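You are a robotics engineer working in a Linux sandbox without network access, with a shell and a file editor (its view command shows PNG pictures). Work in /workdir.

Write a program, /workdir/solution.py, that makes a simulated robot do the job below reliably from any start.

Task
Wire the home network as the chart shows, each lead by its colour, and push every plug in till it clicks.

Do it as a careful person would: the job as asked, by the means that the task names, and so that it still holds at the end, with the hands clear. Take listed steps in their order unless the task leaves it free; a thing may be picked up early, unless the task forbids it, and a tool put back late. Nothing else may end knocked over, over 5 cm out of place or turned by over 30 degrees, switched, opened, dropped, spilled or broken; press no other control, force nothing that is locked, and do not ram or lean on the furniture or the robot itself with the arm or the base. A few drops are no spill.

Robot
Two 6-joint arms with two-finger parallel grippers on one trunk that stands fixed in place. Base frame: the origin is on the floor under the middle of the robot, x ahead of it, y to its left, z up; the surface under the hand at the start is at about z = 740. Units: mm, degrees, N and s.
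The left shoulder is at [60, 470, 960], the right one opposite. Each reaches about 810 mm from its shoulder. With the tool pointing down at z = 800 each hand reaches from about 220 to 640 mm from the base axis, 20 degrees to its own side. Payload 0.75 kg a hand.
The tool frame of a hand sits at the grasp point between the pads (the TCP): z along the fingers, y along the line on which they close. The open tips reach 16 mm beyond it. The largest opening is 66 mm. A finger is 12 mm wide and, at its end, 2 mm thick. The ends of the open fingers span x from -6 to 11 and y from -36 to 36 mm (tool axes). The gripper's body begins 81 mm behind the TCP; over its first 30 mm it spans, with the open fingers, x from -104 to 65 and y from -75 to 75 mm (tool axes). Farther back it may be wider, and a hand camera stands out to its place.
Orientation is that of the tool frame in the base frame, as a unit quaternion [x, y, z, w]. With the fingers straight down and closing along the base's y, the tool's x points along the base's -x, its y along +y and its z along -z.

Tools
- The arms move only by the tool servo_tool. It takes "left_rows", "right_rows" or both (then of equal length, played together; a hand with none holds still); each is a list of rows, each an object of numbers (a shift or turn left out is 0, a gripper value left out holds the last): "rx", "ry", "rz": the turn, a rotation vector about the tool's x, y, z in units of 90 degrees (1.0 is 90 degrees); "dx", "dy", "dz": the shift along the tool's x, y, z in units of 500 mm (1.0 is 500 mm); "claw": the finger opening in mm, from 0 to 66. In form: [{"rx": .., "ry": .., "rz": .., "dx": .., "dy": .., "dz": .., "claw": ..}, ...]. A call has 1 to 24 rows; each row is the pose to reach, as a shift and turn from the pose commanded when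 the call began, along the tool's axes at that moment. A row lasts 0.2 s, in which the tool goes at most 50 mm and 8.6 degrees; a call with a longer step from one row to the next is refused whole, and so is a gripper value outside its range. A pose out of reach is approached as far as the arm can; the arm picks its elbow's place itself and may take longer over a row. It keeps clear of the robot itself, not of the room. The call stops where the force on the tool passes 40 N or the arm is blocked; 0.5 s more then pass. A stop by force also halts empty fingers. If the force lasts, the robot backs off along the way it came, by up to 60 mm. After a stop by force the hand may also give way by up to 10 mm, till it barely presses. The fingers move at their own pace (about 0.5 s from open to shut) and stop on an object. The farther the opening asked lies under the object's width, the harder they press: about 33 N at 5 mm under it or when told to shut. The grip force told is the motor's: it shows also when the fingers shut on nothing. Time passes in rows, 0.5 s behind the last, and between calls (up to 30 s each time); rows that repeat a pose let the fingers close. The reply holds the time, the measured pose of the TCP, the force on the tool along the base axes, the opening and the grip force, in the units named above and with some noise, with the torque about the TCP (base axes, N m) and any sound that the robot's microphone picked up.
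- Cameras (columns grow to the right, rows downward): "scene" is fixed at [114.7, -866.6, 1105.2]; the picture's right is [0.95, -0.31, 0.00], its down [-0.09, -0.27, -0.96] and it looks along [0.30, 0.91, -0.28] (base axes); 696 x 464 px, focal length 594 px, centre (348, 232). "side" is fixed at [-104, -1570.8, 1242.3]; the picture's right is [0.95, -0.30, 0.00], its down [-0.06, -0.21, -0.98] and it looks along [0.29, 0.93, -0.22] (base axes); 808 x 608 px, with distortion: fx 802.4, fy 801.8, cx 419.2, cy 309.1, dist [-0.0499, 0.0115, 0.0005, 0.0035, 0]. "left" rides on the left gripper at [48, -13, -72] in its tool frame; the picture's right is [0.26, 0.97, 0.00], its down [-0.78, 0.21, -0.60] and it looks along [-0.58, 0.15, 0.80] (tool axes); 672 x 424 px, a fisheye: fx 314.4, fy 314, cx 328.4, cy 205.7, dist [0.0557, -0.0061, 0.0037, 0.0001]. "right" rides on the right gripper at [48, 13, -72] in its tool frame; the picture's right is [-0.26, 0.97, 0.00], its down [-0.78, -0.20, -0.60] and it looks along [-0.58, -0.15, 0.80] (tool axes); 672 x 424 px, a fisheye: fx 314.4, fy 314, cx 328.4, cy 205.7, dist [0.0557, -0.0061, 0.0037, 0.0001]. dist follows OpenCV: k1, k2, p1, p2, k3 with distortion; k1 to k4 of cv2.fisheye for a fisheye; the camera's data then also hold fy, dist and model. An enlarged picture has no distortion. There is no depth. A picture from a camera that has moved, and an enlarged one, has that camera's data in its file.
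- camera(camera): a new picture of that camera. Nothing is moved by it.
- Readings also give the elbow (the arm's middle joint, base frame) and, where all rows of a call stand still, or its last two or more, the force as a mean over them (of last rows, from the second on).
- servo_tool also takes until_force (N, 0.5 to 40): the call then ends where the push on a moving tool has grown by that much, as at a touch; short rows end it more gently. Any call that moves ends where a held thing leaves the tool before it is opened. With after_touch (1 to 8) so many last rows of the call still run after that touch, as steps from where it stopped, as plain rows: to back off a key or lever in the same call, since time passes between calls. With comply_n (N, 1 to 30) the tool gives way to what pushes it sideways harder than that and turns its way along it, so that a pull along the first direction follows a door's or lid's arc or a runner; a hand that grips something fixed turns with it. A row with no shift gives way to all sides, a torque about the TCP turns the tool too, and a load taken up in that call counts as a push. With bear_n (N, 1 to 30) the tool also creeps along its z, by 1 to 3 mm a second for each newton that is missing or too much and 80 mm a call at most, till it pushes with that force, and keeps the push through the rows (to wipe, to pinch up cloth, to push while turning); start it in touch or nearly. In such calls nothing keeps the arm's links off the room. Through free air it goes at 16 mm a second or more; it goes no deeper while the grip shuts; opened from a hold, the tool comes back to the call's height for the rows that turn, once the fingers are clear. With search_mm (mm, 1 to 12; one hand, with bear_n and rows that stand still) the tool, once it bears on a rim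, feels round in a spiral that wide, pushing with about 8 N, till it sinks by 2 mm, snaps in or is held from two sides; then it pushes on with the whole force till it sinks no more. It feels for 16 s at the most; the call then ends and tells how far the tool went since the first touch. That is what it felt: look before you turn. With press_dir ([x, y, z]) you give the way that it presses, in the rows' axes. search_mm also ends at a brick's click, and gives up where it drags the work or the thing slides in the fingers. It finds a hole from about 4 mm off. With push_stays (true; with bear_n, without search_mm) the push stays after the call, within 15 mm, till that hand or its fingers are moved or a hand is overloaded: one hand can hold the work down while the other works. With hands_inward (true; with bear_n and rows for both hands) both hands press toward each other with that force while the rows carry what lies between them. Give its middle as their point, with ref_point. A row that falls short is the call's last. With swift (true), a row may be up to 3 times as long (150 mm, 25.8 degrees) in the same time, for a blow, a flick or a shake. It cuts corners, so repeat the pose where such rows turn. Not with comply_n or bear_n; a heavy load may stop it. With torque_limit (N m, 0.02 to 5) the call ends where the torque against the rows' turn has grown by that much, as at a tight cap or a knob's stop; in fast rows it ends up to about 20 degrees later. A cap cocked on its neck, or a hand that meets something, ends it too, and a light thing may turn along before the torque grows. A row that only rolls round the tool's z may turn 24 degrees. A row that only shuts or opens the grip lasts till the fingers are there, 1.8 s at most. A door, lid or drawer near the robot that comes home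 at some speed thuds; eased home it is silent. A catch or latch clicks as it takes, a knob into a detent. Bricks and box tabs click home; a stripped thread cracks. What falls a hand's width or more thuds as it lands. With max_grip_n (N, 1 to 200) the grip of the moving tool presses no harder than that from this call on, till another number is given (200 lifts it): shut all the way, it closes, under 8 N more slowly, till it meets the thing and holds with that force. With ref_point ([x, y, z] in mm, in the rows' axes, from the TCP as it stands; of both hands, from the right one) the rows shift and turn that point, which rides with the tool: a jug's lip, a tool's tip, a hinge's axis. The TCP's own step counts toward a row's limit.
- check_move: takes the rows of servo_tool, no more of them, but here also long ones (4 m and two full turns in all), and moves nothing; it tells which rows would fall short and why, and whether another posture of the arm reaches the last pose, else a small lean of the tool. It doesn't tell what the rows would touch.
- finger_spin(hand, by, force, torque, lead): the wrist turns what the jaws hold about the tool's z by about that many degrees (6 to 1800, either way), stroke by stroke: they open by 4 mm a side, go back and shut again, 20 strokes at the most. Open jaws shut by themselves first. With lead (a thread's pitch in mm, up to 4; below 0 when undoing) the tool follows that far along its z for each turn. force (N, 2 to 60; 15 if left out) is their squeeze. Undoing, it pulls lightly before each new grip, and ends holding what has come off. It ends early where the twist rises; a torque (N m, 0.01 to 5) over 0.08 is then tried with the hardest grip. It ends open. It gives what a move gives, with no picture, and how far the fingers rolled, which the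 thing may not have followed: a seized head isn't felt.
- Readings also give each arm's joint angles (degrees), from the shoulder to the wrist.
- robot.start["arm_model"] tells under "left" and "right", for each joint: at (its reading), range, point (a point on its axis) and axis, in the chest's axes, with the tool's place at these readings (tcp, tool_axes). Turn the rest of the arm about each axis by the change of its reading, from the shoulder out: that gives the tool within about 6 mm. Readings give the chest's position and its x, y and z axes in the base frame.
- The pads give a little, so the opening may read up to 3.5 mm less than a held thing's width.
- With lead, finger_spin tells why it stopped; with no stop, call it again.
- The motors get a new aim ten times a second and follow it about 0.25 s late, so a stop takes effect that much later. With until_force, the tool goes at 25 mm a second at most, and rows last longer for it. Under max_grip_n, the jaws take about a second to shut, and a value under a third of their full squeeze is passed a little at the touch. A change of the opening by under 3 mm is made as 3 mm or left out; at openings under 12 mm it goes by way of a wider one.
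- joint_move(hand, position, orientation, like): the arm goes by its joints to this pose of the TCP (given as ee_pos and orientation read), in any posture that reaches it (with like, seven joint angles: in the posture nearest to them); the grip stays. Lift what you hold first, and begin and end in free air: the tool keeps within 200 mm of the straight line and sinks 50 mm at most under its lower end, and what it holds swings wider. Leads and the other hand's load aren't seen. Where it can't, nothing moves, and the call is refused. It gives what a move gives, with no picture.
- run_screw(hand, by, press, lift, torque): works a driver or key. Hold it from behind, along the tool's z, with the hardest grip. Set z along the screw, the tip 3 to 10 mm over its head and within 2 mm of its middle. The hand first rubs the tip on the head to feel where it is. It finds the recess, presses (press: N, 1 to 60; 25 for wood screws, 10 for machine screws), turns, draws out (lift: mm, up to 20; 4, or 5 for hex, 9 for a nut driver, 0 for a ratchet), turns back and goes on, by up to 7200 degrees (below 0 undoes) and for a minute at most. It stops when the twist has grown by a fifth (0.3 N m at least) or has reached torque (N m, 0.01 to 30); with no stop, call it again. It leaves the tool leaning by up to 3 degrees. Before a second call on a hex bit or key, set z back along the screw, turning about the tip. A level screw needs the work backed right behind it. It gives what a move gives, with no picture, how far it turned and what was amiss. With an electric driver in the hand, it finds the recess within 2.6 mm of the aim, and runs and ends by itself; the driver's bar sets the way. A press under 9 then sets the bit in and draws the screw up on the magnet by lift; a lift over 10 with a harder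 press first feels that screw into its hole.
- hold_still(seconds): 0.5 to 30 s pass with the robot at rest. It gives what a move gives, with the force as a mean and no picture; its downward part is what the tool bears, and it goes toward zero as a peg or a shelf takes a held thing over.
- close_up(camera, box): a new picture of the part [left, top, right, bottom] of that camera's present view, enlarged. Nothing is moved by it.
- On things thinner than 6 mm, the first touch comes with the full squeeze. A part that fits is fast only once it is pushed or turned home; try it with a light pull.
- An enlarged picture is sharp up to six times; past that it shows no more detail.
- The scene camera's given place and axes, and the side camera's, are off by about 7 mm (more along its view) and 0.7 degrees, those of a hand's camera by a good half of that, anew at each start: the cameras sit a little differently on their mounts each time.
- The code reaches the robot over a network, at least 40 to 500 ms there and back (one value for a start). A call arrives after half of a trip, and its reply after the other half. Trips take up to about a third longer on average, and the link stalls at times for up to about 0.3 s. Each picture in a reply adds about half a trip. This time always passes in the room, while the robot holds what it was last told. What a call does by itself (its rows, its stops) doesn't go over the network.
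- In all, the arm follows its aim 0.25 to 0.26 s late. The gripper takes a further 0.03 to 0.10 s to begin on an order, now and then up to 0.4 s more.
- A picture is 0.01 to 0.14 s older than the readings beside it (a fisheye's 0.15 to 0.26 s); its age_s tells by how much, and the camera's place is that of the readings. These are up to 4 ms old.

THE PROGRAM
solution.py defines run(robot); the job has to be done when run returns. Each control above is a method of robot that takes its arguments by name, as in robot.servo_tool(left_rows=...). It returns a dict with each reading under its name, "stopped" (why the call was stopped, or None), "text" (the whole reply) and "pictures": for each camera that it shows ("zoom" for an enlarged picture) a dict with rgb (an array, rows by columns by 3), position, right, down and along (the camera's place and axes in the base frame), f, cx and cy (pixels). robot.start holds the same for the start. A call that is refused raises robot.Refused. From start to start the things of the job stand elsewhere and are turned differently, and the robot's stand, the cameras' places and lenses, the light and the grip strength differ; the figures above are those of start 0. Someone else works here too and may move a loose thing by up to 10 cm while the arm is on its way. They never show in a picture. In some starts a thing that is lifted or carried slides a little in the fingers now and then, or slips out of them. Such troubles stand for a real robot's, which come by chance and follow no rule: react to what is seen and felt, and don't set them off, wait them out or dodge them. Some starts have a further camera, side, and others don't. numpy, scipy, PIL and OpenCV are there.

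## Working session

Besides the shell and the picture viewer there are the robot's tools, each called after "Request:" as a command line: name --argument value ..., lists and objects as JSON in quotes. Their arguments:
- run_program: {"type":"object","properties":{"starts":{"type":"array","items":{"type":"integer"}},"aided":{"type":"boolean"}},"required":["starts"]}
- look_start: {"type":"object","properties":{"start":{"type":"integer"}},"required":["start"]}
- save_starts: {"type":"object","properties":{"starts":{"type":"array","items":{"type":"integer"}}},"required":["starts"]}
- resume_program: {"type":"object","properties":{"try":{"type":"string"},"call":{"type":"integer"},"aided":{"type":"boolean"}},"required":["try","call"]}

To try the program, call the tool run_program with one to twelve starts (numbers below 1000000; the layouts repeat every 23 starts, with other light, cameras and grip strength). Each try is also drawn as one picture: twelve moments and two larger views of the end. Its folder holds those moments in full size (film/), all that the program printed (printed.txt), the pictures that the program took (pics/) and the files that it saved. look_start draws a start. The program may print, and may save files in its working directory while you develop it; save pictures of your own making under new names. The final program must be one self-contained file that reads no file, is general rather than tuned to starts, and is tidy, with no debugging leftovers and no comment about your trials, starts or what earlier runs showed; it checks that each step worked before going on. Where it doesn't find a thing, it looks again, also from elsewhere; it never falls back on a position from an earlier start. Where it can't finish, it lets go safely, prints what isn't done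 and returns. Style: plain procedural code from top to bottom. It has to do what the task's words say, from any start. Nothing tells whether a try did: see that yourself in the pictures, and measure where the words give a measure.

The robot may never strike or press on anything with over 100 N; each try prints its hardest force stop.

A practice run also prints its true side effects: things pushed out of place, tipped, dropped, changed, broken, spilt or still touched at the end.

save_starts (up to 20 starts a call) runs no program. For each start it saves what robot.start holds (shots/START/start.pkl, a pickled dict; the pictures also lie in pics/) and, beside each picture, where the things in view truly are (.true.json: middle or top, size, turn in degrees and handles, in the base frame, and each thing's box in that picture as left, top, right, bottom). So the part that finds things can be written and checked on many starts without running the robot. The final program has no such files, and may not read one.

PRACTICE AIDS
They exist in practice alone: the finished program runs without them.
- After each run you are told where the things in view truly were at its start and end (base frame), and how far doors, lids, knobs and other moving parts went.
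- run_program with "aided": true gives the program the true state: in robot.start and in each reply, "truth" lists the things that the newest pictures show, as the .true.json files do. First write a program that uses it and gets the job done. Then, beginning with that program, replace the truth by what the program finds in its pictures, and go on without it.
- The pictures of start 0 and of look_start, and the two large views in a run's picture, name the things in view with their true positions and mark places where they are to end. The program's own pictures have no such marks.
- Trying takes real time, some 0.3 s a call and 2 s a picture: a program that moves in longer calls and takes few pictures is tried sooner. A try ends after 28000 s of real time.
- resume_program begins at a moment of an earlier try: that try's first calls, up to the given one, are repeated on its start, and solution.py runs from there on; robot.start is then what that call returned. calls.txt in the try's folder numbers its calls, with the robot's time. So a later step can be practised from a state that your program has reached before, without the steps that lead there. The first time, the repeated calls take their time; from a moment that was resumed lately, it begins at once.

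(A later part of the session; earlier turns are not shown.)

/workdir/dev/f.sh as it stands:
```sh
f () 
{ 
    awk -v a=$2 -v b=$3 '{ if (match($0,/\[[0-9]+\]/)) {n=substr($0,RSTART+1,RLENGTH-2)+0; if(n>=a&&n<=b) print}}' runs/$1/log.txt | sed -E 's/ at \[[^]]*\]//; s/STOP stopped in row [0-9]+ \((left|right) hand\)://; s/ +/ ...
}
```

Request:
run_program --starts '[104,105,106,107,108,109,110,111,112,113,114,120]'

```text
start 104: the program ran to its end; ended at 1709 s after 927 calls; force stops 0; side effects: none; picture: runs/029_start104/film.png
truly, at the start (base frame, mm): yellow lead middle [300.0, 163.0, 743.0]; yellow plug middle [418.0, 207.0, 747.0], turned -96.0 degrees; yellow plug middle [406.0, 98.0, 747.0], turned -96.0 degrees; blue lead middle [276.0, -183.0, 744.0]; blue plug middle [371.0, -99.0, 748.0], turned -74.0 degrees; blue plug middle [397.0, -205.0, 747.0], turned -71.0 degrees; green lead middle [276.0, 98.0, 744.0]; green plug middle [383.0, 163.0, 747.0], turned -85.0 degrees; green plug middle [393.0, 53.0, 747.0], turned -85.0 degrees; red lead middle [297.0, -88.0, 743.0]; red plug middle [418.0, -33.0, 747.0], turned -91.0 degrees; red plug middle [399.0, -151.0, 747.0], turned -89.0 degrees; white lead middle [353.0, 413.0, 748.0]; white plug middle [398.0, 346.0, 747.0], turned -95.0 degrees; wiring chart middle [753.0, -24.0, 873.0], turned -92.0 degrees
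truly, at the end (base frame, mm): yellow lead middle [352.0, 213.0, 755.0]; yellow plug middle [463.0, 265.0, 773.0], turned -90.0 degrees; yellow plug middle [463.0, 160.0, 773.0], turned -91.0 degrees; blue lead middle [360.0, 7.0, 755.0]; blue plug middle [463.0, 109.0, 773.0], turned -89.0 degrees; blue plug middle [463.0, -95.0, 773.0], turned -91.0 degrees; green lead middle [368.0, -70.0, 758.0]; green plug middle [463.0, 59.0, 773.0], turned -88.0 degrees; green plug middle [463.0, -200.0, 772.0], turned -91.0 degrees; red lead middle [386.0, -145.0, 756.0]; red plug middle [463.0, 10.0, 772.0], turned -90.0 degrees; red plug middle [463.0, -299.0, 773.0], turned -92.0 degrees; white lead middle [380.0, 384.0, 754.0]; white plug middle [462.0, 325.0, 772.0], turned -90.0 degrees

start 105: the program ran to its end; ended at 1654 s after 1025 calls; force stops 0; side effects: none; picture: runs/029_start105/film.png
truly, at the start (base frame, mm): yellow lead middle [335.0, -27.0, 743.0]; yellow plug middle [435.0, 48.0, 747.0], turned -79.0 degrees; yellow plug middle [456.0, -61.0, 747.0], turned -79.0 degrees; blue lead middle [259.0, -350.0, 742.0]; blue plug middle [358.0, -273.0, 747.0], turned -78.0 degrees; blue plug middle [380.0, -381.0, 747.0], turned -78.0 degrees; green lead middle [319.0, 180.0, 743.0]; green plug middle [443.0, 199.0, 747.0], turned -108.0 degrees; green plug middle [409.0, 94.0, 747.0], turned -108.0 degrees; red lead middle [338.0, -166.0, 743.0]; red plug middle [444.0, -98.0, 747.0], turned -83.0 degrees; red plug middle [456.0, -207.0, 747.0], turned -83.0 degrees; white lead middle [414.0, 365.0, 748.0]; white plug middle [479.0, 310.0, 747.0], turned -96.0 degrees
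truly, at the end (base frame, mm): yellow lead middle [402.0, 164.0, 756.0]; yellow plug middle [513.0, 215.0, 773.0], turned -90.0 degrees; yellow plug middle [513.0, 110.0, 773.0], turned -92.0 degrees; blue lead middle [410.0, -42.0, 757.0]; blue plug middle [513.0, 60.0, 773.0], turned -92.0 degrees; blue plug middle [513.0, -145.0, 773.0], turned -91.0 degrees; green lead middle [420.0, -120.0, 755.0]; green plug middle [513.0, 9.0, 773.0], turned -89.0 degrees; green plug middle [513.0, -250.0, 773.0], turned -91.0 degrees; red lead middle [438.0, -191.0, 760.0]; red plug middle [513.0, -41.0, 773.0], turned -88.0 degrees; red plug middle [513.0, -349.0, 773.0], turned -92.0 degrees; white lead middle [430.0, 333.0, 754.0]; white plug middle [512.0, 275.0, 772.0], turned -90.0 degrees

start 106: the program ran to its end; ended at 1379 s after 870 calls; force stops 0; side effects: none; picture: runs/029_start106/film.png
truly, at the start (base frame, mm): yellow lead middle [332.0, 150.0, 744.0]; yellow plug middle [457.0, 151.0, 747.0], turned -115.0 degrees; yellow plug middle [415.0, 58.0, 747.0], turned -113.0 degrees; blue lead middle [320.0, -380.0, 743.0]; blue plug middle [396.0, -281.0, 747.0], turned -64.0 degrees; blue plug middle [445.0, -379.0, 747.0], turned -64.0 degrees; green lead middle [361.0, 162.0, 743.0]; green plug middle [478.0, 211.0, 747.0], turned -95.0 degrees; green plug middle [468.0, 101.0, 747.0], turned -93.0 degrees; red lead middle [343.0, -25.0, 743.0]; red plug middle [467.0, -8.0, 747.0], turned -108.0 degrees; red plug middle [433.0, -113.0, 747.0], turned -108.0 degrees; white lead middle [406.0, 362.0, 748.0]; white plug middle [457.0, 312.0, 747.0], turned -83.0 degrees
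truly, at the end (base frame, mm): yellow lead middle [402.0, 164.0, 756.0]; yellow plug middle [513.0, 215.0, 773.0], turned -91.0 degrees; yellow plug middle [513.0, 110.0, 773.0], turned -92.0 degrees; blue lead middle [410.0, -44.0, 757.0]; blue plug middle [513.0, 60.0, 773.0], turned -90.0 degrees; blue plug middle [513.0, -146.0, 774.0], turned -88.0 degrees; green lead middle [420.0, -118.0, 754.0]; green plug middle [513.0, 9.0, 773.0], turned -89.0 degrees; green plug middle [513.0, -250.0, 773.0], turned -90.0 degrees; red lead middle [434.0, -195.0, 760.0]; red plug middle [513.0, -41.0, 773.0], turned -88.0 degrees; red plug middle [513.0, -349.0, 773.0], turned -92.0 degrees; white lead middle [430.0, 334.0, 754.0]; white plug middle [511.0, 274.0, 772.0], turned -89.0 degrees

start 107: the program ran to its end; ended at 1923 s after 1192 calls; force stops 0; side effects: none; picture: runs/029_start107/film.png
truly, at the start (base frame, mm): yellow lead middle [312.0, 1.0, 743.0]; yellow plug middle [418.0, 67.0, 747.0], turned -84.0 degrees; yellow plug middle [429.0, -42.0, 747.0], turned -84.0 degrees; blue lead middle [364.0, -317.0, 743.0]; blue plug middle [474.0, -256.0, 747.0], turned -87.0 degrees; blue plug middle [480.0, -366.0, 747.0], turned -87.0 degrees; green lead middle [341.0, 138.0, 743.0]; green plug middle [416.0, 238.0, 747.0], turned -63.0 degrees; green plug middle [466.0, 140.0, 747.0], turned -63.0 degrees; red lead middle [257.0, -62.0, 744.0]; red plug middle [369.0, -6.0, 748.0], turned -89.0 degrees; red plug middle [370.0, -116.0, 747.0], turned -90.0 degrees; white lead middle [412.0, 358.0, 748.0]; white plug middle [472.0, 293.0, 747.0], turned -97.0 degrees; wiring chart middle [782.0, -7.0, 873.0], turned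 -93.0 degrees
truly, at the end (base frame, mm): yellow lead middle [401.0, 165.0, 756.0]; yellow plug middle [513.0, 215.0, 773.0], turned -90.0 degrees; yellow plug middle [513.0, 110.0, 773.0], turned -91.0 degrees; blue lead middle [411.0, -46.0, 756.0]; blue plug middle [513.0, 59.0, 773.0], turned -88.0 degrees; blue plug middle [513.0, -145.0, 773.0], turned -91.0 degrees; green lead middle [418.0, -119.0, 762.0]; green plug middle [513.0, 10.0, 773.0], turned -90.0 degrees; green plug middle [513.0, -250.0, 773.0], turned -92.0 degrees; red lead middle [442.0, -189.0, 761.0]; red plug middle [513.0, -41.0, 772.0], turned -88.0 degrees; red plug middle [513.0, -350.0, 773.0], turned -91.0 degrees; white lead middle [430.0, 334.0, 754.0]; white plug middle [511.0, 275.0, 772.0], turned -89.0 degrees

start 108: the program ran to its end; ended at 2409 s after 1336 calls; force stops 0; side effects: none; picture: runs/029_start108/film.png
truly, at the start (base frame, mm): yellow lead middle [317.0, -143.0, 743.0]; yellow plug middle [404.0, -53.0, 747.0], turned -70.0 degrees; yellow plug middle [441.0, -156.0, 747.0], turned -70.0 degrees; blue lead middle [345.0, -477.0, 743.0]; blue plug middle [433.0, -388.0, 747.0], turned -71.0 degrees; blue plug middle [469.0, -492.0, 747.0], turned -71.0 degrees; green lead middle [358.0, -37.0, 744.0]; green plug middle [476.0, 4.0, 747.0], turned -96.0 degrees; green plug middle [464.0, -105.0, 747.0], turned -97.0 degrees; red lead middle [320.0, -270.0, 743.0]; red plug middle [423.0, -199.0, 747.0], turned -82.0 degrees; red plug middle [439.0, -308.0, 747.0], turned -82.0 degrees; white lead middle [398.0, 290.0, 748.0]; white plug middle [430.0, 233.0, 747.0], turned -94.0 degrees
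truly, at the end (base frame, mm): yellow lead middle [402.0, 66.0, 757.0]; yellow plug middle [513.0, 116.0, 773.0], turned -92.0 degrees; yellow plug middle [513.0, 11.0, 774.0], turned -92.0 degrees; blue lead middle [409.0, -146.0, 757.0]; blue plug middle [512.0, -41.0, 773.0], turned -87.0 degrees; blue plug middle [513.0, -245.0, 773.0], turned -89.0 degrees; green lead middle [419.0, -219.0, 755.0]; green plug middle [513.0, -91.0, 773.0], turned -88.0 degrees; green plug middle [513.0, -349.0, 773.0], turned -92.0 degrees; red lead middle [436.0, -296.0, 757.0]; red plug middle [513.0, -141.0, 773.0], turned -88.0 degrees; red plug middle [513.0, -450.0, 772.0], turned -90.0 degrees; white lead middle [430.0, 238.0, 756.0]; white plug middle [511.0, 176.0, 773.0], turned -93.0 degrees

start 109: the program ran to its end; ended at 1292 s after 759 calls; force stops 0; side effects: none; picture: runs/029_start109/film.png
truly, at the start (base frame, mm): yellow lead middle [346.0, 36.0, 743.0]; yellow plug middle [448.0, 109.0, 747.0], turned -81.0 degrees; yellow plug middle [466.0, 0.0, 747.0], turned -81.0 degrees; blue lead middle [258.0, -223.0, 742.0]; blue plug middle [351.0, -139.0, 747.0], turned -74.0 degrees; blue plug middle [381.0, -245.0, 747.0], turned -74.0 degrees; green lead middle [347.0, 232.0, 743.0]; green plug middle [447.0, 308.0, 747.0], turned -79.0 degrees; green plug middle [468.0, 200.0, 747.0], turned -79.0 degrees; red lead middle [301.0, -133.0, 744.0]; red plug middle [411.0, -73.0, 747.0], turned -87.0 degrees; red plug middle [416.0, -183.0, 747.0], turned -87.0 degrees; white lead middle [403.0, 420.0, 748.0]; white plug middle [449.0, 359.0, 747.0], turned -93.0 degrees
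truly, at the end (base frame, mm): yellow lead middle [402.0, 212.0, 755.0]; yellow plug middle [513.0, 265.0, 773.0], turned -89.0 degrees; yellow plug middle [513.0, 160.0, 773.0], turned -91.0 degrees; blue lead middle [410.0, 9.0, 756.0]; blue plug middle [513.0, 110.0, 773.0], turned -92.0 degrees; blue plug middle [513.0, -95.0, 773.0], turned -91.0 degrees; green lead middle [419.0, -70.0, 755.0]; green plug middle [513.0, 59.0, 773.0], turned -89.0 degrees; green plug middle [513.0, -200.0, 773.0], turned -91.0 degrees; red lead middle [435.0, -146.0, 758.0]; red plug middle [513.0, 9.0, 773.0], turned -88.0 degrees; red plug middle [513.0, -300.0, 773.0], turned -92.0 degrees; white lead middle [430.0, 384.0, 754.0]; white plug middle [512.0, 325.0, 773.0], turned -90.0 degrees

start 110: the program ran to its end; ended at 1305 s after 772 calls; force stops 0; side effects: none; picture: runs/029_start110/film.png
truly, at the start (base frame, mm): yellow lead middle [301.0, 33.0, 743.0]; yellow plug middle [408.0, 93.0, 747.0], turned -90.0 degrees; yellow plug middle [419.0, -18.0, 747.0], turned -87.0 degrees; blue lead middle [260.0, -290.0, 743.0]; blue plug middle [353.0, -206.0, 747.0], turned -74.0 degrees; blue plug middle [383.0, -312.0, 747.0], turned -74.0 degrees; green lead middle [260.0, 122.0, 744.0]; green plug middle [373.0, 157.0, 747.0], turned -101.0 degrees; green plug middle [368.0, 50.0, 747.0], turned -101.0 degrees; red lead middle [251.0, -93.0, 743.0]; red plug middle [370.0, -55.0, 747.0], turned -98.0 degrees; red plug middle [355.0, -164.0, 747.0], turned -98.0 degrees; white lead middle [364.0, 392.0, 748.0]; white plug middle [424.0, 313.0, 747.0], turned -93.0 degrees
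truly, at the end (base frame, mm): yellow lead middle [352.0, 214.0, 756.0]; yellow plug middle [463.0, 265.0, 773.0], turned -89.0 degrees; yellow plug middle [463.0, 160.0, 773.0], turned -91.0 degrees; blue lead middle [359.0, 7.0, 755.0]; blue plug middle [463.0, 109.0, 773.0], turned -88.0 degrees; blue plug middle [463.0, -95.0, 773.0], turned -91.0 degrees; green lead middle [369.0, -70.0, 755.0]; green plug middle [463.0, 59.0, 773.0], turned -88.0 degrees; green plug middle [463.0, -200.0, 773.0], turned -91.0 degrees; red lead middle [386.0, -146.0, 756.0]; red plug middle [463.0, 9.0, 773.0], turned -88.0 degrees; red plug middle [463.0, -300.0, 773.0], turned -91.0 degrees; white lead middle [380.0, 389.0, 753.0]; white plug middle [461.0, 325.0, 772.0], turned -90.0 degrees

start 111: the program ran to its end; ended at 1707 s after 1057 calls; force stops 0; side effects: none; picture: runs/029_start111/film.png
truly, at the start (base frame, mm): yellow lead middle [346.0, -1.0, 746.0]; yellow plug middle [462.0, 50.0, 747.0], turned -104.0 degrees; yellow plug middle [436.0, -56.0, 747.0], turned -104.0 degrees; blue lead middle [285.0, -370.0, 743.0]; blue plug middle [359.0, -268.0, 747.0], turned -62.0 degrees; blue plug middle [411.0, -365.0, 747.0], turned -62.0 degrees; green lead middle [323.0, 15.0, 744.0]; green plug middle [411.0, 98.0, 747.0], turned -69.0 degrees; green plug middle [451.0, -4.0, 747.0], turned -69.0 degrees; red lead middle [257.0, -116.0, 742.0]; red plug middle [356.0, -41.0, 748.0], turned -79.0 degrees; red plug middle [378.0, -147.0, 747.0], turned -78.0 degrees; white lead middle [416.0, 356.0, 748.0]; white plug middle [483.0, 301.0, 747.0], turned -86.0 degrees; wiring chart middle [769.0, 96.0, 873.0], turned -91.0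 degrees
truly, at the end (base frame, mm): yellow lead middle [414.0, 140.0, 758.0]; yellow plug middle [513.0, 215.0, 773.0], turned -89.0 degrees; yellow plug middle [513.0, 110.0, 773.0], turned -91.0 degrees; blue lead middle [409.0, -45.0, 756.0]; blue plug middle [513.0, 59.0, 773.0], turned -88.0 degrees; blue plug middle [512.0, -145.0, 773.0], turned -89.0 degrees; green lead middle [419.0, -116.0, 756.0]; green plug middle [513.0, 9.0, 773.0], turned -88.0 degrees; green plug middle [513.0, -249.0, 773.0], turned -92.0 degrees; red lead middle [436.0, -196.0, 757.0]; red plug middle [513.0, -41.0, 773.0], turned -88.0 degrees; red plug middle [513.0, -349.0, 773.0], turned -92.0 degrees; white lead middle [430.0, 337.0, 755.0]; white plug middle [511.0, 275.0, 773.0], turned -89.0 degrees

start 112: the program ran to its end; ended at 1354 s after 821 calls; force stops 0; side effects: none; picture: runs/029_start112/film.png
truly, at the start (base frame, mm): yellow lead middle [345.0, 90.0, 743.0]; yellow plug middle [462.0, 126.0, 747.0], turned -99.0 degrees; yellow plug middle [449.0, 17.0, 747.0], turned -99.0 degrees; blue lead middle [320.0, -376.0, 743.0]; blue plug middle [442.0, -350.0, 747.0], turned -104.0 degrees; blue plug middle [416.0, -457.0, 747.0], turned -104.0 degrees; green lead middle [354.0, 83.0, 746.0]; green plug middle [484.0, 65.0, 747.0], turned -123.0 degrees; green plug middle [409.0, -25.0, 748.0], turned -122.0 degrees; red lead middle [344.0, -170.0, 743.0]; red plug middle [431.0, -80.0, 747.0], turned -70.0 degrees; red plug middle [469.0, -183.0, 747.0], turned -70.0 degrees; white lead middle [408.0, 296.0, 748.0]; white plug middle [458.0, 222.0, 747.0], turned -88.0 degrees
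truly, at the end (base frame, mm): yellow lead middle [401.0, 112.0, 755.0]; yellow plug middle [512.0, 165.0, 772.0], turned -92.0 degrees; yellow plug middle [513.0, 60.0, 773.0], turned -91.0 degrees; blue lead middle [410.0, -93.0, 755.0]; blue plug middle [513.0, 10.0, 772.0], turned -90.0 degrees; blue plug middle [513.0, -195.0, 773.0], turned -91.0 degrees; green lead middle [419.0, -171.0, 755.0]; green plug middle [512.0, -41.0, 773.0], turned -87.0 degrees; green plug middle [513.0, -300.0, 773.0], turned -91.0 degrees; red lead middle [435.0, -246.0, 756.0]; red plug middle [512.0, -91.0, 773.0], turned -87.0 degrees; red plug middle [513.0, -400.0, 773.0], turned -92.0 degrees; white lead middle [430.0, 288.0, 754.0]; white plug middle [511.0, 225.0, 772.0], turned -90.0 degrees

start 113: the program ran to its end; ended at 1492 s after 907 calls; force stops 0; side effects: none; picture: runs/029_start113/film.png
truly, at the start (base frame, mm): yellow lead middle [311.0, 1.0, 744.0]; yellow plug middle [403.0, 89.0, 748.0], turned -75.0 degrees; yellow plug middle [439.0, -43.0, 747.0], turned -85.0 degrees; blue lead middle [345.0, -388.0, 743.0]; blue plug middle [439.0, -306.0, 747.0], turned -75.0 degrees; blue plug middle [468.0, -412.0, 747.0], turned -75.0 degrees; green lead middle [323.0, 121.0, 743.0]; green plug middle [451.0, 125.0, 747.0], turned -117.0 degrees; green plug middle [383.0, -3.0, 747.0], turned -132.0 degrees; red lead middle [359.0, -147.0, 743.0]; red plug middle [474.0, -97.0, 747.0], turned -92.0 degrees; red plug middle [470.0, -206.0, 747.0], turned -92.0 degrees; white lead middle [406.0, 369.0, 748.0]; white plug middle [457.0, 309.0, 747.0], turned -94.0 degrees
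truly, at the end (base frame, mm): yellow lead middle [402.0, 164.0, 756.0]; yellow plug middle [513.0, 215.0, 773.0], turned -90.0 degrees; yellow plug middle [513.0, 110.0, 773.0], turned -92.0 degrees; blue lead middle [409.0, -41.0, 756.0]; blue plug middle [513.0, 60.0, 773.0], turned -91.0 degrees; blue plug middle [513.0, -145.0, 773.0], turned -92.0 degrees; green lead middle [419.0, -120.0, 755.0]; green plug middle [512.0, 9.0, 773.0], turned -89.0 degrees; green plug middle [513.0, -250.0, 773.0], turned -91.0 degrees; red lead middle [437.0, -196.0, 756.0]; red plug middle [513.0, -41.0, 773.0], turned -89.0 degrees; red plug middle [513.0, -350.0, 772.0], turned -90.0 degrees; white lead middle [430.0, 334.0, 754.0]; white plug middle [512.0, 275.0, 772.0], turned -89.0 degrees

start 114: the program ran to its end; ended at 1653 s after 978 calls; force stops 0; side effects: none; picture: runs/029_start114/film.png
truly, at the start (base frame, mm): yellow lead middle [349.0, 77.0, 750.0]; yellow plug middle [445.0, 157.0, 747.0], turned -78.0 degrees; yellow plug middle [468.0, 49.0, 748.0], turned -78.0 degrees; blue lead middle [337.0, -264.0, 743.0]; blue plug middle [462.0, -269.0, 747.0], turned -118.0 degrees; blue plug middle [410.0, -366.0, 747.0], turned -118.0 degrees; green lead middle [256.0, 64.0, 742.0]; green plug middle [362.0, 130.0, 747.0], turned -84.0 degrees; green plug middle [373.0, 20.0, 747.0], turned -84.0 degrees; red lead middle [360.0, -72.0, 743.0]; red plug middle [473.0, -20.0, 747.0], turned -91.0 degrees; red plug middle [471.0, -130.0, 747.0], turned -91.0 degrees; white lead middle [399.0, 364.0, 748.0]; white plug middle [434.0, 289.0, 747.0], turned -95.0 degrees; wiring chart middle [788.0, 161.0, 873.0], turned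 -99.0 degrees
truly, at the end (base frame, mm): yellow lead middle [403.0, 160.0, 760.0]; yellow plug middle [513.0, 215.0, 773.0], turned -91.0 degrees; yellow plug middle [513.0, 110.0, 773.0], turned -91.0 degrees; blue lead middle [409.0, -43.0, 756.0]; blue plug middle [513.0, 59.0, 773.0], turned -88.0 degrees; blue plug middle [513.0, -145.0, 773.0], turned -92.0 degrees; green lead middle [419.0, -120.0, 759.0]; green plug middle [513.0, 9.0, 773.0], turned -89.0 degrees; green plug middle [513.0, -250.0, 772.0], turned -91.0 degrees; red lead middle [463.0, -175.0, 759.0]; red plug middle [513.0, -41.0, 773.0], turned -89.0 degrees; red plug middle [513.0, -349.0, 773.0], turned -92.0 degrees; white lead middle [430.0, 337.0, 754.0]; white plug middle [511.0, 275.0, 773.0], turned -91.0 degrees

start 120: the program ran to its end; ended at 1542 s after 851 calls; force stops 0; side effects: none; picture: runs/029_start120/film.png
truly, at the start (base frame, mm): yellow lead middle [344.0, -58.0, 743.0]; yellow plug middle [451.0, 9.0, 747.0], turned -84.0 degrees; yellow plug middle [462.0, -101.0, 747.0], turned -84.0 degrees; blue lead middle [301.0, -370.0, 743.0]; blue plug middle [401.0, -295.0, 747.0], turned -79.0 degrees; blue plug middle [422.0, -403.0, 747.0], turned -79.0 degrees; green lead middle [323.0, 179.0, 743.0]; green plug middle [448.0, 191.0, 747.0], turned -111.0 degrees; green plug middle [409.0, 88.0, 747.0], turned -111.0 degrees; red lead middle [359.0, -227.0, 743.0]; red plug middle [466.0, -162.0, 747.0], turned -85.0 degrees; red plug middle [476.0, -271.0, 747.0], turned -85.0 degrees; white lead middle [414.0, 304.0, 748.0]; white plug middle [477.0, 241.0, 747.0], turned -88.0 degrees
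truly, at the end (base frame, mm): yellow lead middle [402.0, 114.0, 755.0]; yellow plug middle [513.0, 165.0, 773.0], turned -92.0 degrees; yellow plug middle [513.0, 60.0, 773.0], turned -90.0 degrees; blue lead middle [409.0, -94.0, 757.0]; blue plug middle [513.0, 9.0, 773.0], turned -88.0 degrees; blue plug middle [513.0, -195.0, 773.0], turned -92.0 degrees; green lead middle [419.0, -171.0, 755.0]; green plug middle [513.0, -41.0, 773.0], turned -88.0 degrees; green plug middle [513.0, -300.0, 773.0], turned -90.0 degrees; red lead middle [436.0, -246.0, 756.0]; red plug middle [513.0, -91.0, 773.0], turned -88.0 degrees; red plug middle [513.0, -400.0, 772.0], turned -91.0 degrees; white lead middle [430.0, 290.0, 755.0]; white plug middle [511.0, 226.0, 773.0], turned -93.0 degrees
```

```bash
cd /workdir && python3 dev/sum.py 029; grep -h rss runs/029*/log.txt | tr '\n' ' '; cat runs/029*/printed.txt | head -20
```

```text
029_start104: yB! bB(-85,-80) bA! gB(-60,140) rA! gA(-60,-120) STOP@308 yA! wB! rB(-60,-140) gA(-85,-120) STOP@509 PUT@509 bB(-110,-60) rB! gA(-110,-100) bB! gA(-110,-80) gB! gA! rss240 | calls 927 cpu 335
029_start105: yA(-110,-60) gB(-85,120) rB! wB! yB! rA! gA(-60,0) gB(-110,60) yA(-85,120) gA(-110,-80) gB! gA![2.7] GRIP@568 yA! gA![2.6] CORD@661 bA(-135,-380) gA! DRAGT@734 gA! bB(-110,-120) bA! bB(-110,20) bB! rss249 | calls 1025 cpu 434
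029_start106: rA(-60,-300) yB(-110,300) rB! rA! gA(-110,-80) gB! gA![2.8] UNFIT@343 INS@343 yB! wB! yA! bB(-60,-160) gA! bA(-60,-220) bB(-110,20) bB! rim bA! rss240 | calls 870 cpu 333
029_start107: wB! rA(-85,-240) rB(-85,-160) gA(-85,-20) yB! gA(-60,140) yA! rB! bB(-85,-120) bA! bB(-110,20)[3.9] CORD@543 PUT@544 bB(-85,20) rA!<T7.7> STOP@616 DRAGT@619 rA(-110,-180) bB(-110,40) rA![2.6] INS@741 bB! rA! gA(-110,-80) gB!<T2.9>[2.1] UNFIT@955 INS@955 gA! gB(-110,-80) gB(-85,-40) gB! STOP@1155 rss252 | calls 1192 cpu 454
029_start108: CLOSE[] gA(-85,-180) CLOSE[] yA(-110,-40) CLOSE[] gB(-85,-80) CLOSE[] yB(-85,60) CLOSE[] wB! CLOSE[] yB! CLOSE[] yA! rim CLOSE[] gB! CLOSE[] rB! CLOSE[] bB(-60,-160) CLOSE[] rA! UNFIT@896 INS@896 gA! UNFIT@940 INS@940 gA! bB(-60,-120) bA! UNFIT@1082 INS@1082 bB! bA! rA! UNFIT@1240 INS@1240 rA! rss280 | calls 1336 cpu 727
029_start109: yB! gA(-85,40) yA! rB(-110,-60) rB! STOP@258 rA! gB(-85,120) gA(-135,-120) gB! gA! bB(-85,-80) bA! bB! wB! rss251 | calls 759 cpu 318
029_start110: gA(-85,-80) wB! gB! yB! yA![5.2] GRIP@281 yA!<T2.9> gA(-60,-200) rB! bB(-60,-140) bA! bB! rA! gA! rss247 | calls 772 cpu 290
029_start111: gB(-110,200) wB! yB! rA(-85,-240) rB(-85,-180) gB(-60,140) rA! gA(-135,-120) yA! gB! gA! rB! UNFIT@624 INS@624 rB(-60,-140) rB! UNFIT@717 INS@717 bB(-60,-160) bA(-60,-220) bB(-135,0) bB! bA! rB! rss253 | calls 1057 cpu 403
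029_start112: rA(-60,-300) rB! bB(-60,-180) rA! gA(-60,-180) gB! NOCLICK@286 NOCLICK@302 NOCLICK@311 STOP@326 bA(-135,-360) bB(-110,-100) gA! yA! wB! bA! yB! bB(-110,0)[2.9] bB! STOP@784 rss241 | calls 821 cpu 338
029_start113: rA(-110,-300) wB! yB! gB(-110,60) yA(-85,120) gA(-110,-80) CORD@263 rB! gB(-135,80) bA(-85,-400) gA(-85,-160) gB! yA! bB(-85,-120) gA! bA! bB(-110,20) rA! bB! rss244 | calls 907 cpu 389
029_start114: wB! yB! rA(-85,-240) rB! bB(-85,-180) bA(-110,-300) yA(-85,140) bB(-85,-40) bA! rA! gA(-110,-100) bB(-110,20) bB! gB! gA![1.8] CORD@730 PUT@732 yA! gA![1.5] CORD@840 gA! DRAGT@880 gA! rss247 | calls 978 cpu 388
029_start120: yA(-110,-40) gA(-60,-20) gB(-110,80) rB! wB! gA(-85,-180) gB(-85,-120) yB! yA! gB! bB(-85,-120) bA! bB! rA! gA! rss247 | calls 851 cpu 350
[927] rss 240 [1025] rss 249 [870] rss 240 [1192] rss 252 [1336] rss 280 [759] rss 251 [772] rss 247 [1057] rss 253 [821] rss 241 [907] rss 244 [978] rss 247 [851] rss 247 
```

View /workdir/runs/029_start114/film.png

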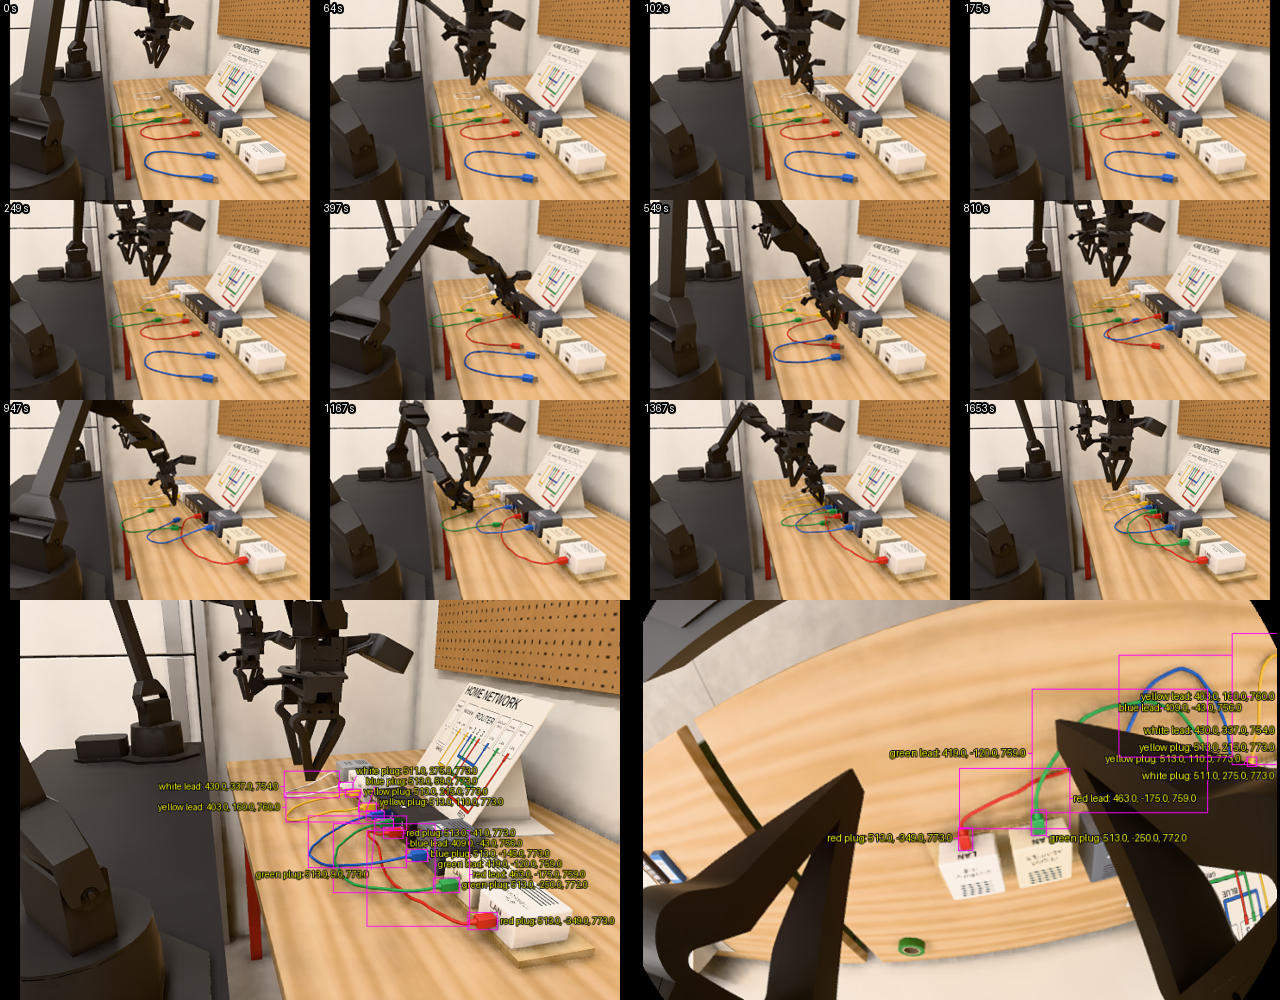

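```bash
cd /workdir && grep -H "STOP" runs/029*/log.txt | sed 's/runs\/029_//; s/\/log.txt: */ /' | cut -c1-330; grep -n "stock\|  plug bA\|  plug bB" runs/029_start108/log.txt | head -24 | cut -c1-160
```

```text
start104 [308] . l d [ 0.4 -0.8 36. ] at [-83.3 -25.1  40.7] nose [-55.1 -33.1  28.3] [  1.3   0.4 -16.3] F [ 1.4 -0.8 -3.1] gap 0.0  STOP stopped in row 5 (left hand): the held thing left the tool; the commanded pose is now the measured one  [-25  35  62]
start104 [509] . l d [ 0.1  0.1 41.1] at [-77.3 -12.   79.6] nose [-51.2 -17.2  67.1] [  1.2   0.5 -12.2] F [ 0.3 -1.1 -2.7] gap 0.0  STOP stopped in row 4 (left hand): the held thing left the tool; the commanded pose is now the measured one  [-16  45  55]
start107 [616] . l d [-59.5 -40.6 117. ] at [-169.2   15.4  109.7]  F [ 2.8 -1.6 -0.2] gap 3.5 {'until_force': 12} STOP stopped in row 21 (left hand): the force on the tool changed by as much as was asked; the commanded pose now l  [-24  71 105]
start107 [1155] . r d [ 12.1 -22.4 -19.6] at [-16.  -25.1  43.7] nose [ 14.  -24.2  33. ] [ 1.  -0.7  1.5] F [-3.4 -1.9  5.2] gap 13.9  STOP stopped in row 10 (right hand): the arm was blocked; the commanded pose is now the measured one ['heard: snap'] [-28  52  67]
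start109 [258] . l d [  9.1  17.2 -15.9] at [-16.1 -74.8  44. ] nose [ 13.6 -75.2  32.9] [-0.7 -0.9 -0.9] F [-1.4  2.1  3. ] gap 13.8  STOP stopped in row 8 (left hand): the arm was blocked; the commanded pose is now the measured one ['heard: snap'] [-44  45  83]
start112 [326] . r d [ 10.6 -11.3  -5.7] at [-22.  -25.8  44.1] nose [ 14.7 -25.5  32.2] [ 1.  -0.4  0.9] F [-1.4 -0.3  0. ] gap 13.8  STOP stopped in row 4 (right hand): the arm was blocked; the commanded pose is now the measured one ['heard: snap'] [-83  44 119]
start112 [784] . r d [ 13.8 -23.  -18.3] at [-18.4  25.2  44.3] nose [12.1 25.6 32.5] [ 0.6 -0.1  0.6] F [-1.  -3.6 -3.2] gap 13.9  STOP stopped in row 10 (right hand): the arm was blocked; the commanded pose is now the measured one ['heard: snap'] [-34  54  70]
24:[23] stock False filled [] missing ['bB']
28:[23]   plug bA blue@[ -90.8 -324.3    7.6] h20 1.07 0.98 
67:[57] stock True filled [] missing []
71:[57]   plug bB blue@[ -91.8 -322.9    7.6] h20 1.22 0.96 
72:[57]   plug bA blue@[ -56.  -427.4    7.6] h20 1.11 0.98 
129:[93] stock False filled [] missing ['bA']
133:[93]   plug bB blue@[ -91.  -324.2    7.6] h20 1.07 0.98 
172:[127] stock True filled [] missing []
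176:[127]   plug bB blue@[ -91.8 -322.8    7.6] h20 1.21 0.96 
177:[127]   plug bA blue@[ -55.9 -427.2    7.6] h19 1.12 0.98 
233:[162] stock False filled [] missing ['bA']
237:[162]   plug bB blue@[ -90.9 -324.2    7.6] h19 1.09 0.98 
276:[196] stock True filled [] missing []
280:[196]   plug bB blue@[ -91.8 -322.9    7.6] h19 1.21 0.96 
281:[196]   plug bA blue@[ -55.7 -427.2    7.6] h20 1.11 1.0 
338:[232] stock False filled [] missing ['bA']
342:[232]   plug bB blue@[ -90.9 -324.4    7.6] h19 1.08 0.98 
381:[266] stock True filled [] missing []
385:[266]   plug bB blue@[ -91.8 -322.9    7.6] h20 1.21 0.96 
386:[266]   plug bA blue@[ -55.7 -427.3    7.6] h19 1.12 0.98 
446:[303] stock False filled [] missing ['bA']
450:[303]   plug bB blue@[ -91.  -324.3    7.6] h20 1.1 0.98 
489:[337] stock True filled [] missing []
493:[337]   plug bB blue@[ -91.8 -322.9    7.6] h20 1.22 0.96 
```

```bash
cd /workdir && source dev/f.sh; f 029_start108 878 897 210; echo ----; f 029_start108 925 941 210
```

```text
 [878] . r d [ 22.1 158.7 1.6] F [-1.9 -1.8 0.4] gap 66.0 
 [879] . r d [ -5.3 2.8 -49.2] F [ 0. -0.1 1. ] gap 66.0 
 [881] look pic 319 right True (122, 0.88) [-526.8 65.2 -739.7] [ 0.8 -0. 0.8]
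 [881] < hover_over red@[ -81.2 -240.7 6.7] h-23
 [881] grip [0.00,[-3.0, 1.5, 30.0]]
 [882] . r d [0. 0. 0.] F [0.8 0.6 0.8] gap 30.0 
 [883] . r d [ 15.4 -12.4 -38.5] F [-1.8 -1.1 1.9] gap 30.0 
 [884] . r d [ 4.2 -0.5 2. ] F [-0.6 -0.2 1.6] gap 30.0 
 [885] . r d [-1.1 0.2 -1.6] F [ 1.6 -0.1 0.5] gap 30.0 
 [886] . r d [-2.4 -0.7 -1.2] F [0.3 0.1 1.6] gap 30.0 
 [888] . r d [ 0.2 1.3 -19.4] F [-0.5 0.4 2.1] gap 30.0 
 [889] . r d [-0. 0. -1.2] F [-1. -0.3 1.5] gap 30.0 
 [889] > unload right
 [889] < unload None
 [890] . r d [0. 0. 0.] F [-1.3 -1.1 4.3] gap 14.0 
 [890] < close_on True
 [891] . r d [ 1. 0.5 36. ] nose [ -63.7 -254.1 31. ] [ -1.6 -0.1 -22.9] F [-0.1 0.1 -3. ] gap 14.0 
 [891] < pick_up True
 [892] held True <[ -86.3 -244.7 31.2] [ -1.4 -0.3 -23.4]> 
 [892] < carries_cord False
 [892] > insert right 8 [0,1,2,4,5]
 [893] . r d [-0. -0. 36.1] nose [ -64.3 -253.2 67.2] [ -1.3 -0.3 -23.6] F [ 0. 0.7 -2.1] gap 14.2 
 [894] . r d [ 72.4 -121.9 -15.1] nose [ -44.1 -380.4 66. ] [ 1.1 -0.5 -0.1] F [ 1.2 1.1 -1.1] gap 14.0 
 [896] look pic 323 right True (82, 0.88) [-525.8 63.4 -736.3] [ 0.1 -0.9 0.1]
 [896] held True <[ -69.1 -380.5 61. ] [ 0.8 -30.6 0.8]> 
 [896] < fit_to_insert False
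 [896] < insert False
 [896] > put_down right <[ -60. -355. 7.5] [0. 0. 0.]> 79.30
 [897] . r d [16.2 25.6 -9.9] nose [ -34. -357.5 65.2] [-0.2 -0.5 0.6] F [-3.2 0.8 -0.3] gap 14.0 
----
 [925] . r d [ -3.9 0.1 -52.9] F [0.9 0.6 1.6] gap 66.0 
 [927] look pic 333 right True (111, 0.85) [-526.9 64.8 -740.4] [ 0.9 -0. 0.8]
 [927] < hover_over green@[ -71.3 -208.8 6.1] h-31
 [927] grip [1.08,[-0.5, 5.5, 22.0]]
 [928] . r d [0. 0. 0.] F [-0.2 0.9 0.7] gap 22.0 
 [929] . r d [ 16.7 -15.8 -31.8] F [-0.9 -1.1 1.2] gap 22.0 
 [930] . r d [2. 1.9 1.8] F [-1.8 -1. 1.1] gap 22.0 
 [932] . r d [ -0.4 0. -19.9] F [0.2 0.6 2. ] gap 22.0 
 [933] . r d [-0. -0. -3.7] F [-0.2 0.4 0.9] gap 22.0 
 [933] > unload right
 [933] < unload None
 [934] . r d [0. 0. 0.] F [0.1 0. 4.6] gap 14.0 
 [934] < close_on True
 [935] . r d [ 0.7 0.5 36. ] nose [ -54. -223.9 31.3] [ -1.6 -0.4 -31.5] F [ 2.1 1.2 -2.8] gap 14.0 
 [935] < pick_up True
 [936] held True <[ -75.4 -211. 31.6] [ -1.4 -0.1 -31.1]> 
 [936] < carries_cord False
 [936] > insert right 7 [0,1,2,4,5]
 [937] . r d [ 0.2 0.2 31.2] nose [ -57.5 -225.4 60.4] [ -1.8 0.1 -31.1] F [-0.2 -0.1 -2.9] gap 14.0 
 [938] . r d [ 44.5 -56.3 -4.7] nose [ -42.7 -279. 64.8] [ 0.6 -0.2 0.1] F [ 3.5 1.4 -2. ] gap 14.0 
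 [940] look pic 337 right True (75, 0.88) [-525.3 65. -738.1] [ 0.7 -0.8 0.4]
 [940] held True <[ -66.3 -279. 64.7] [0.7 0.3 0.1]> 
 [940] < fit_to_insert False
 [940] < insert False
 [940] > put_down right <[ -67. -255. 7.5] [0. 0. 0.]> 80.00
 [941] . r d [-0.8 24.2 -1.9] nose [ -42.7 -256.2 70.6] [ 0.4 -0.9 0. ] F [-1.9 -1.2 0.6] gap 14.0 
```

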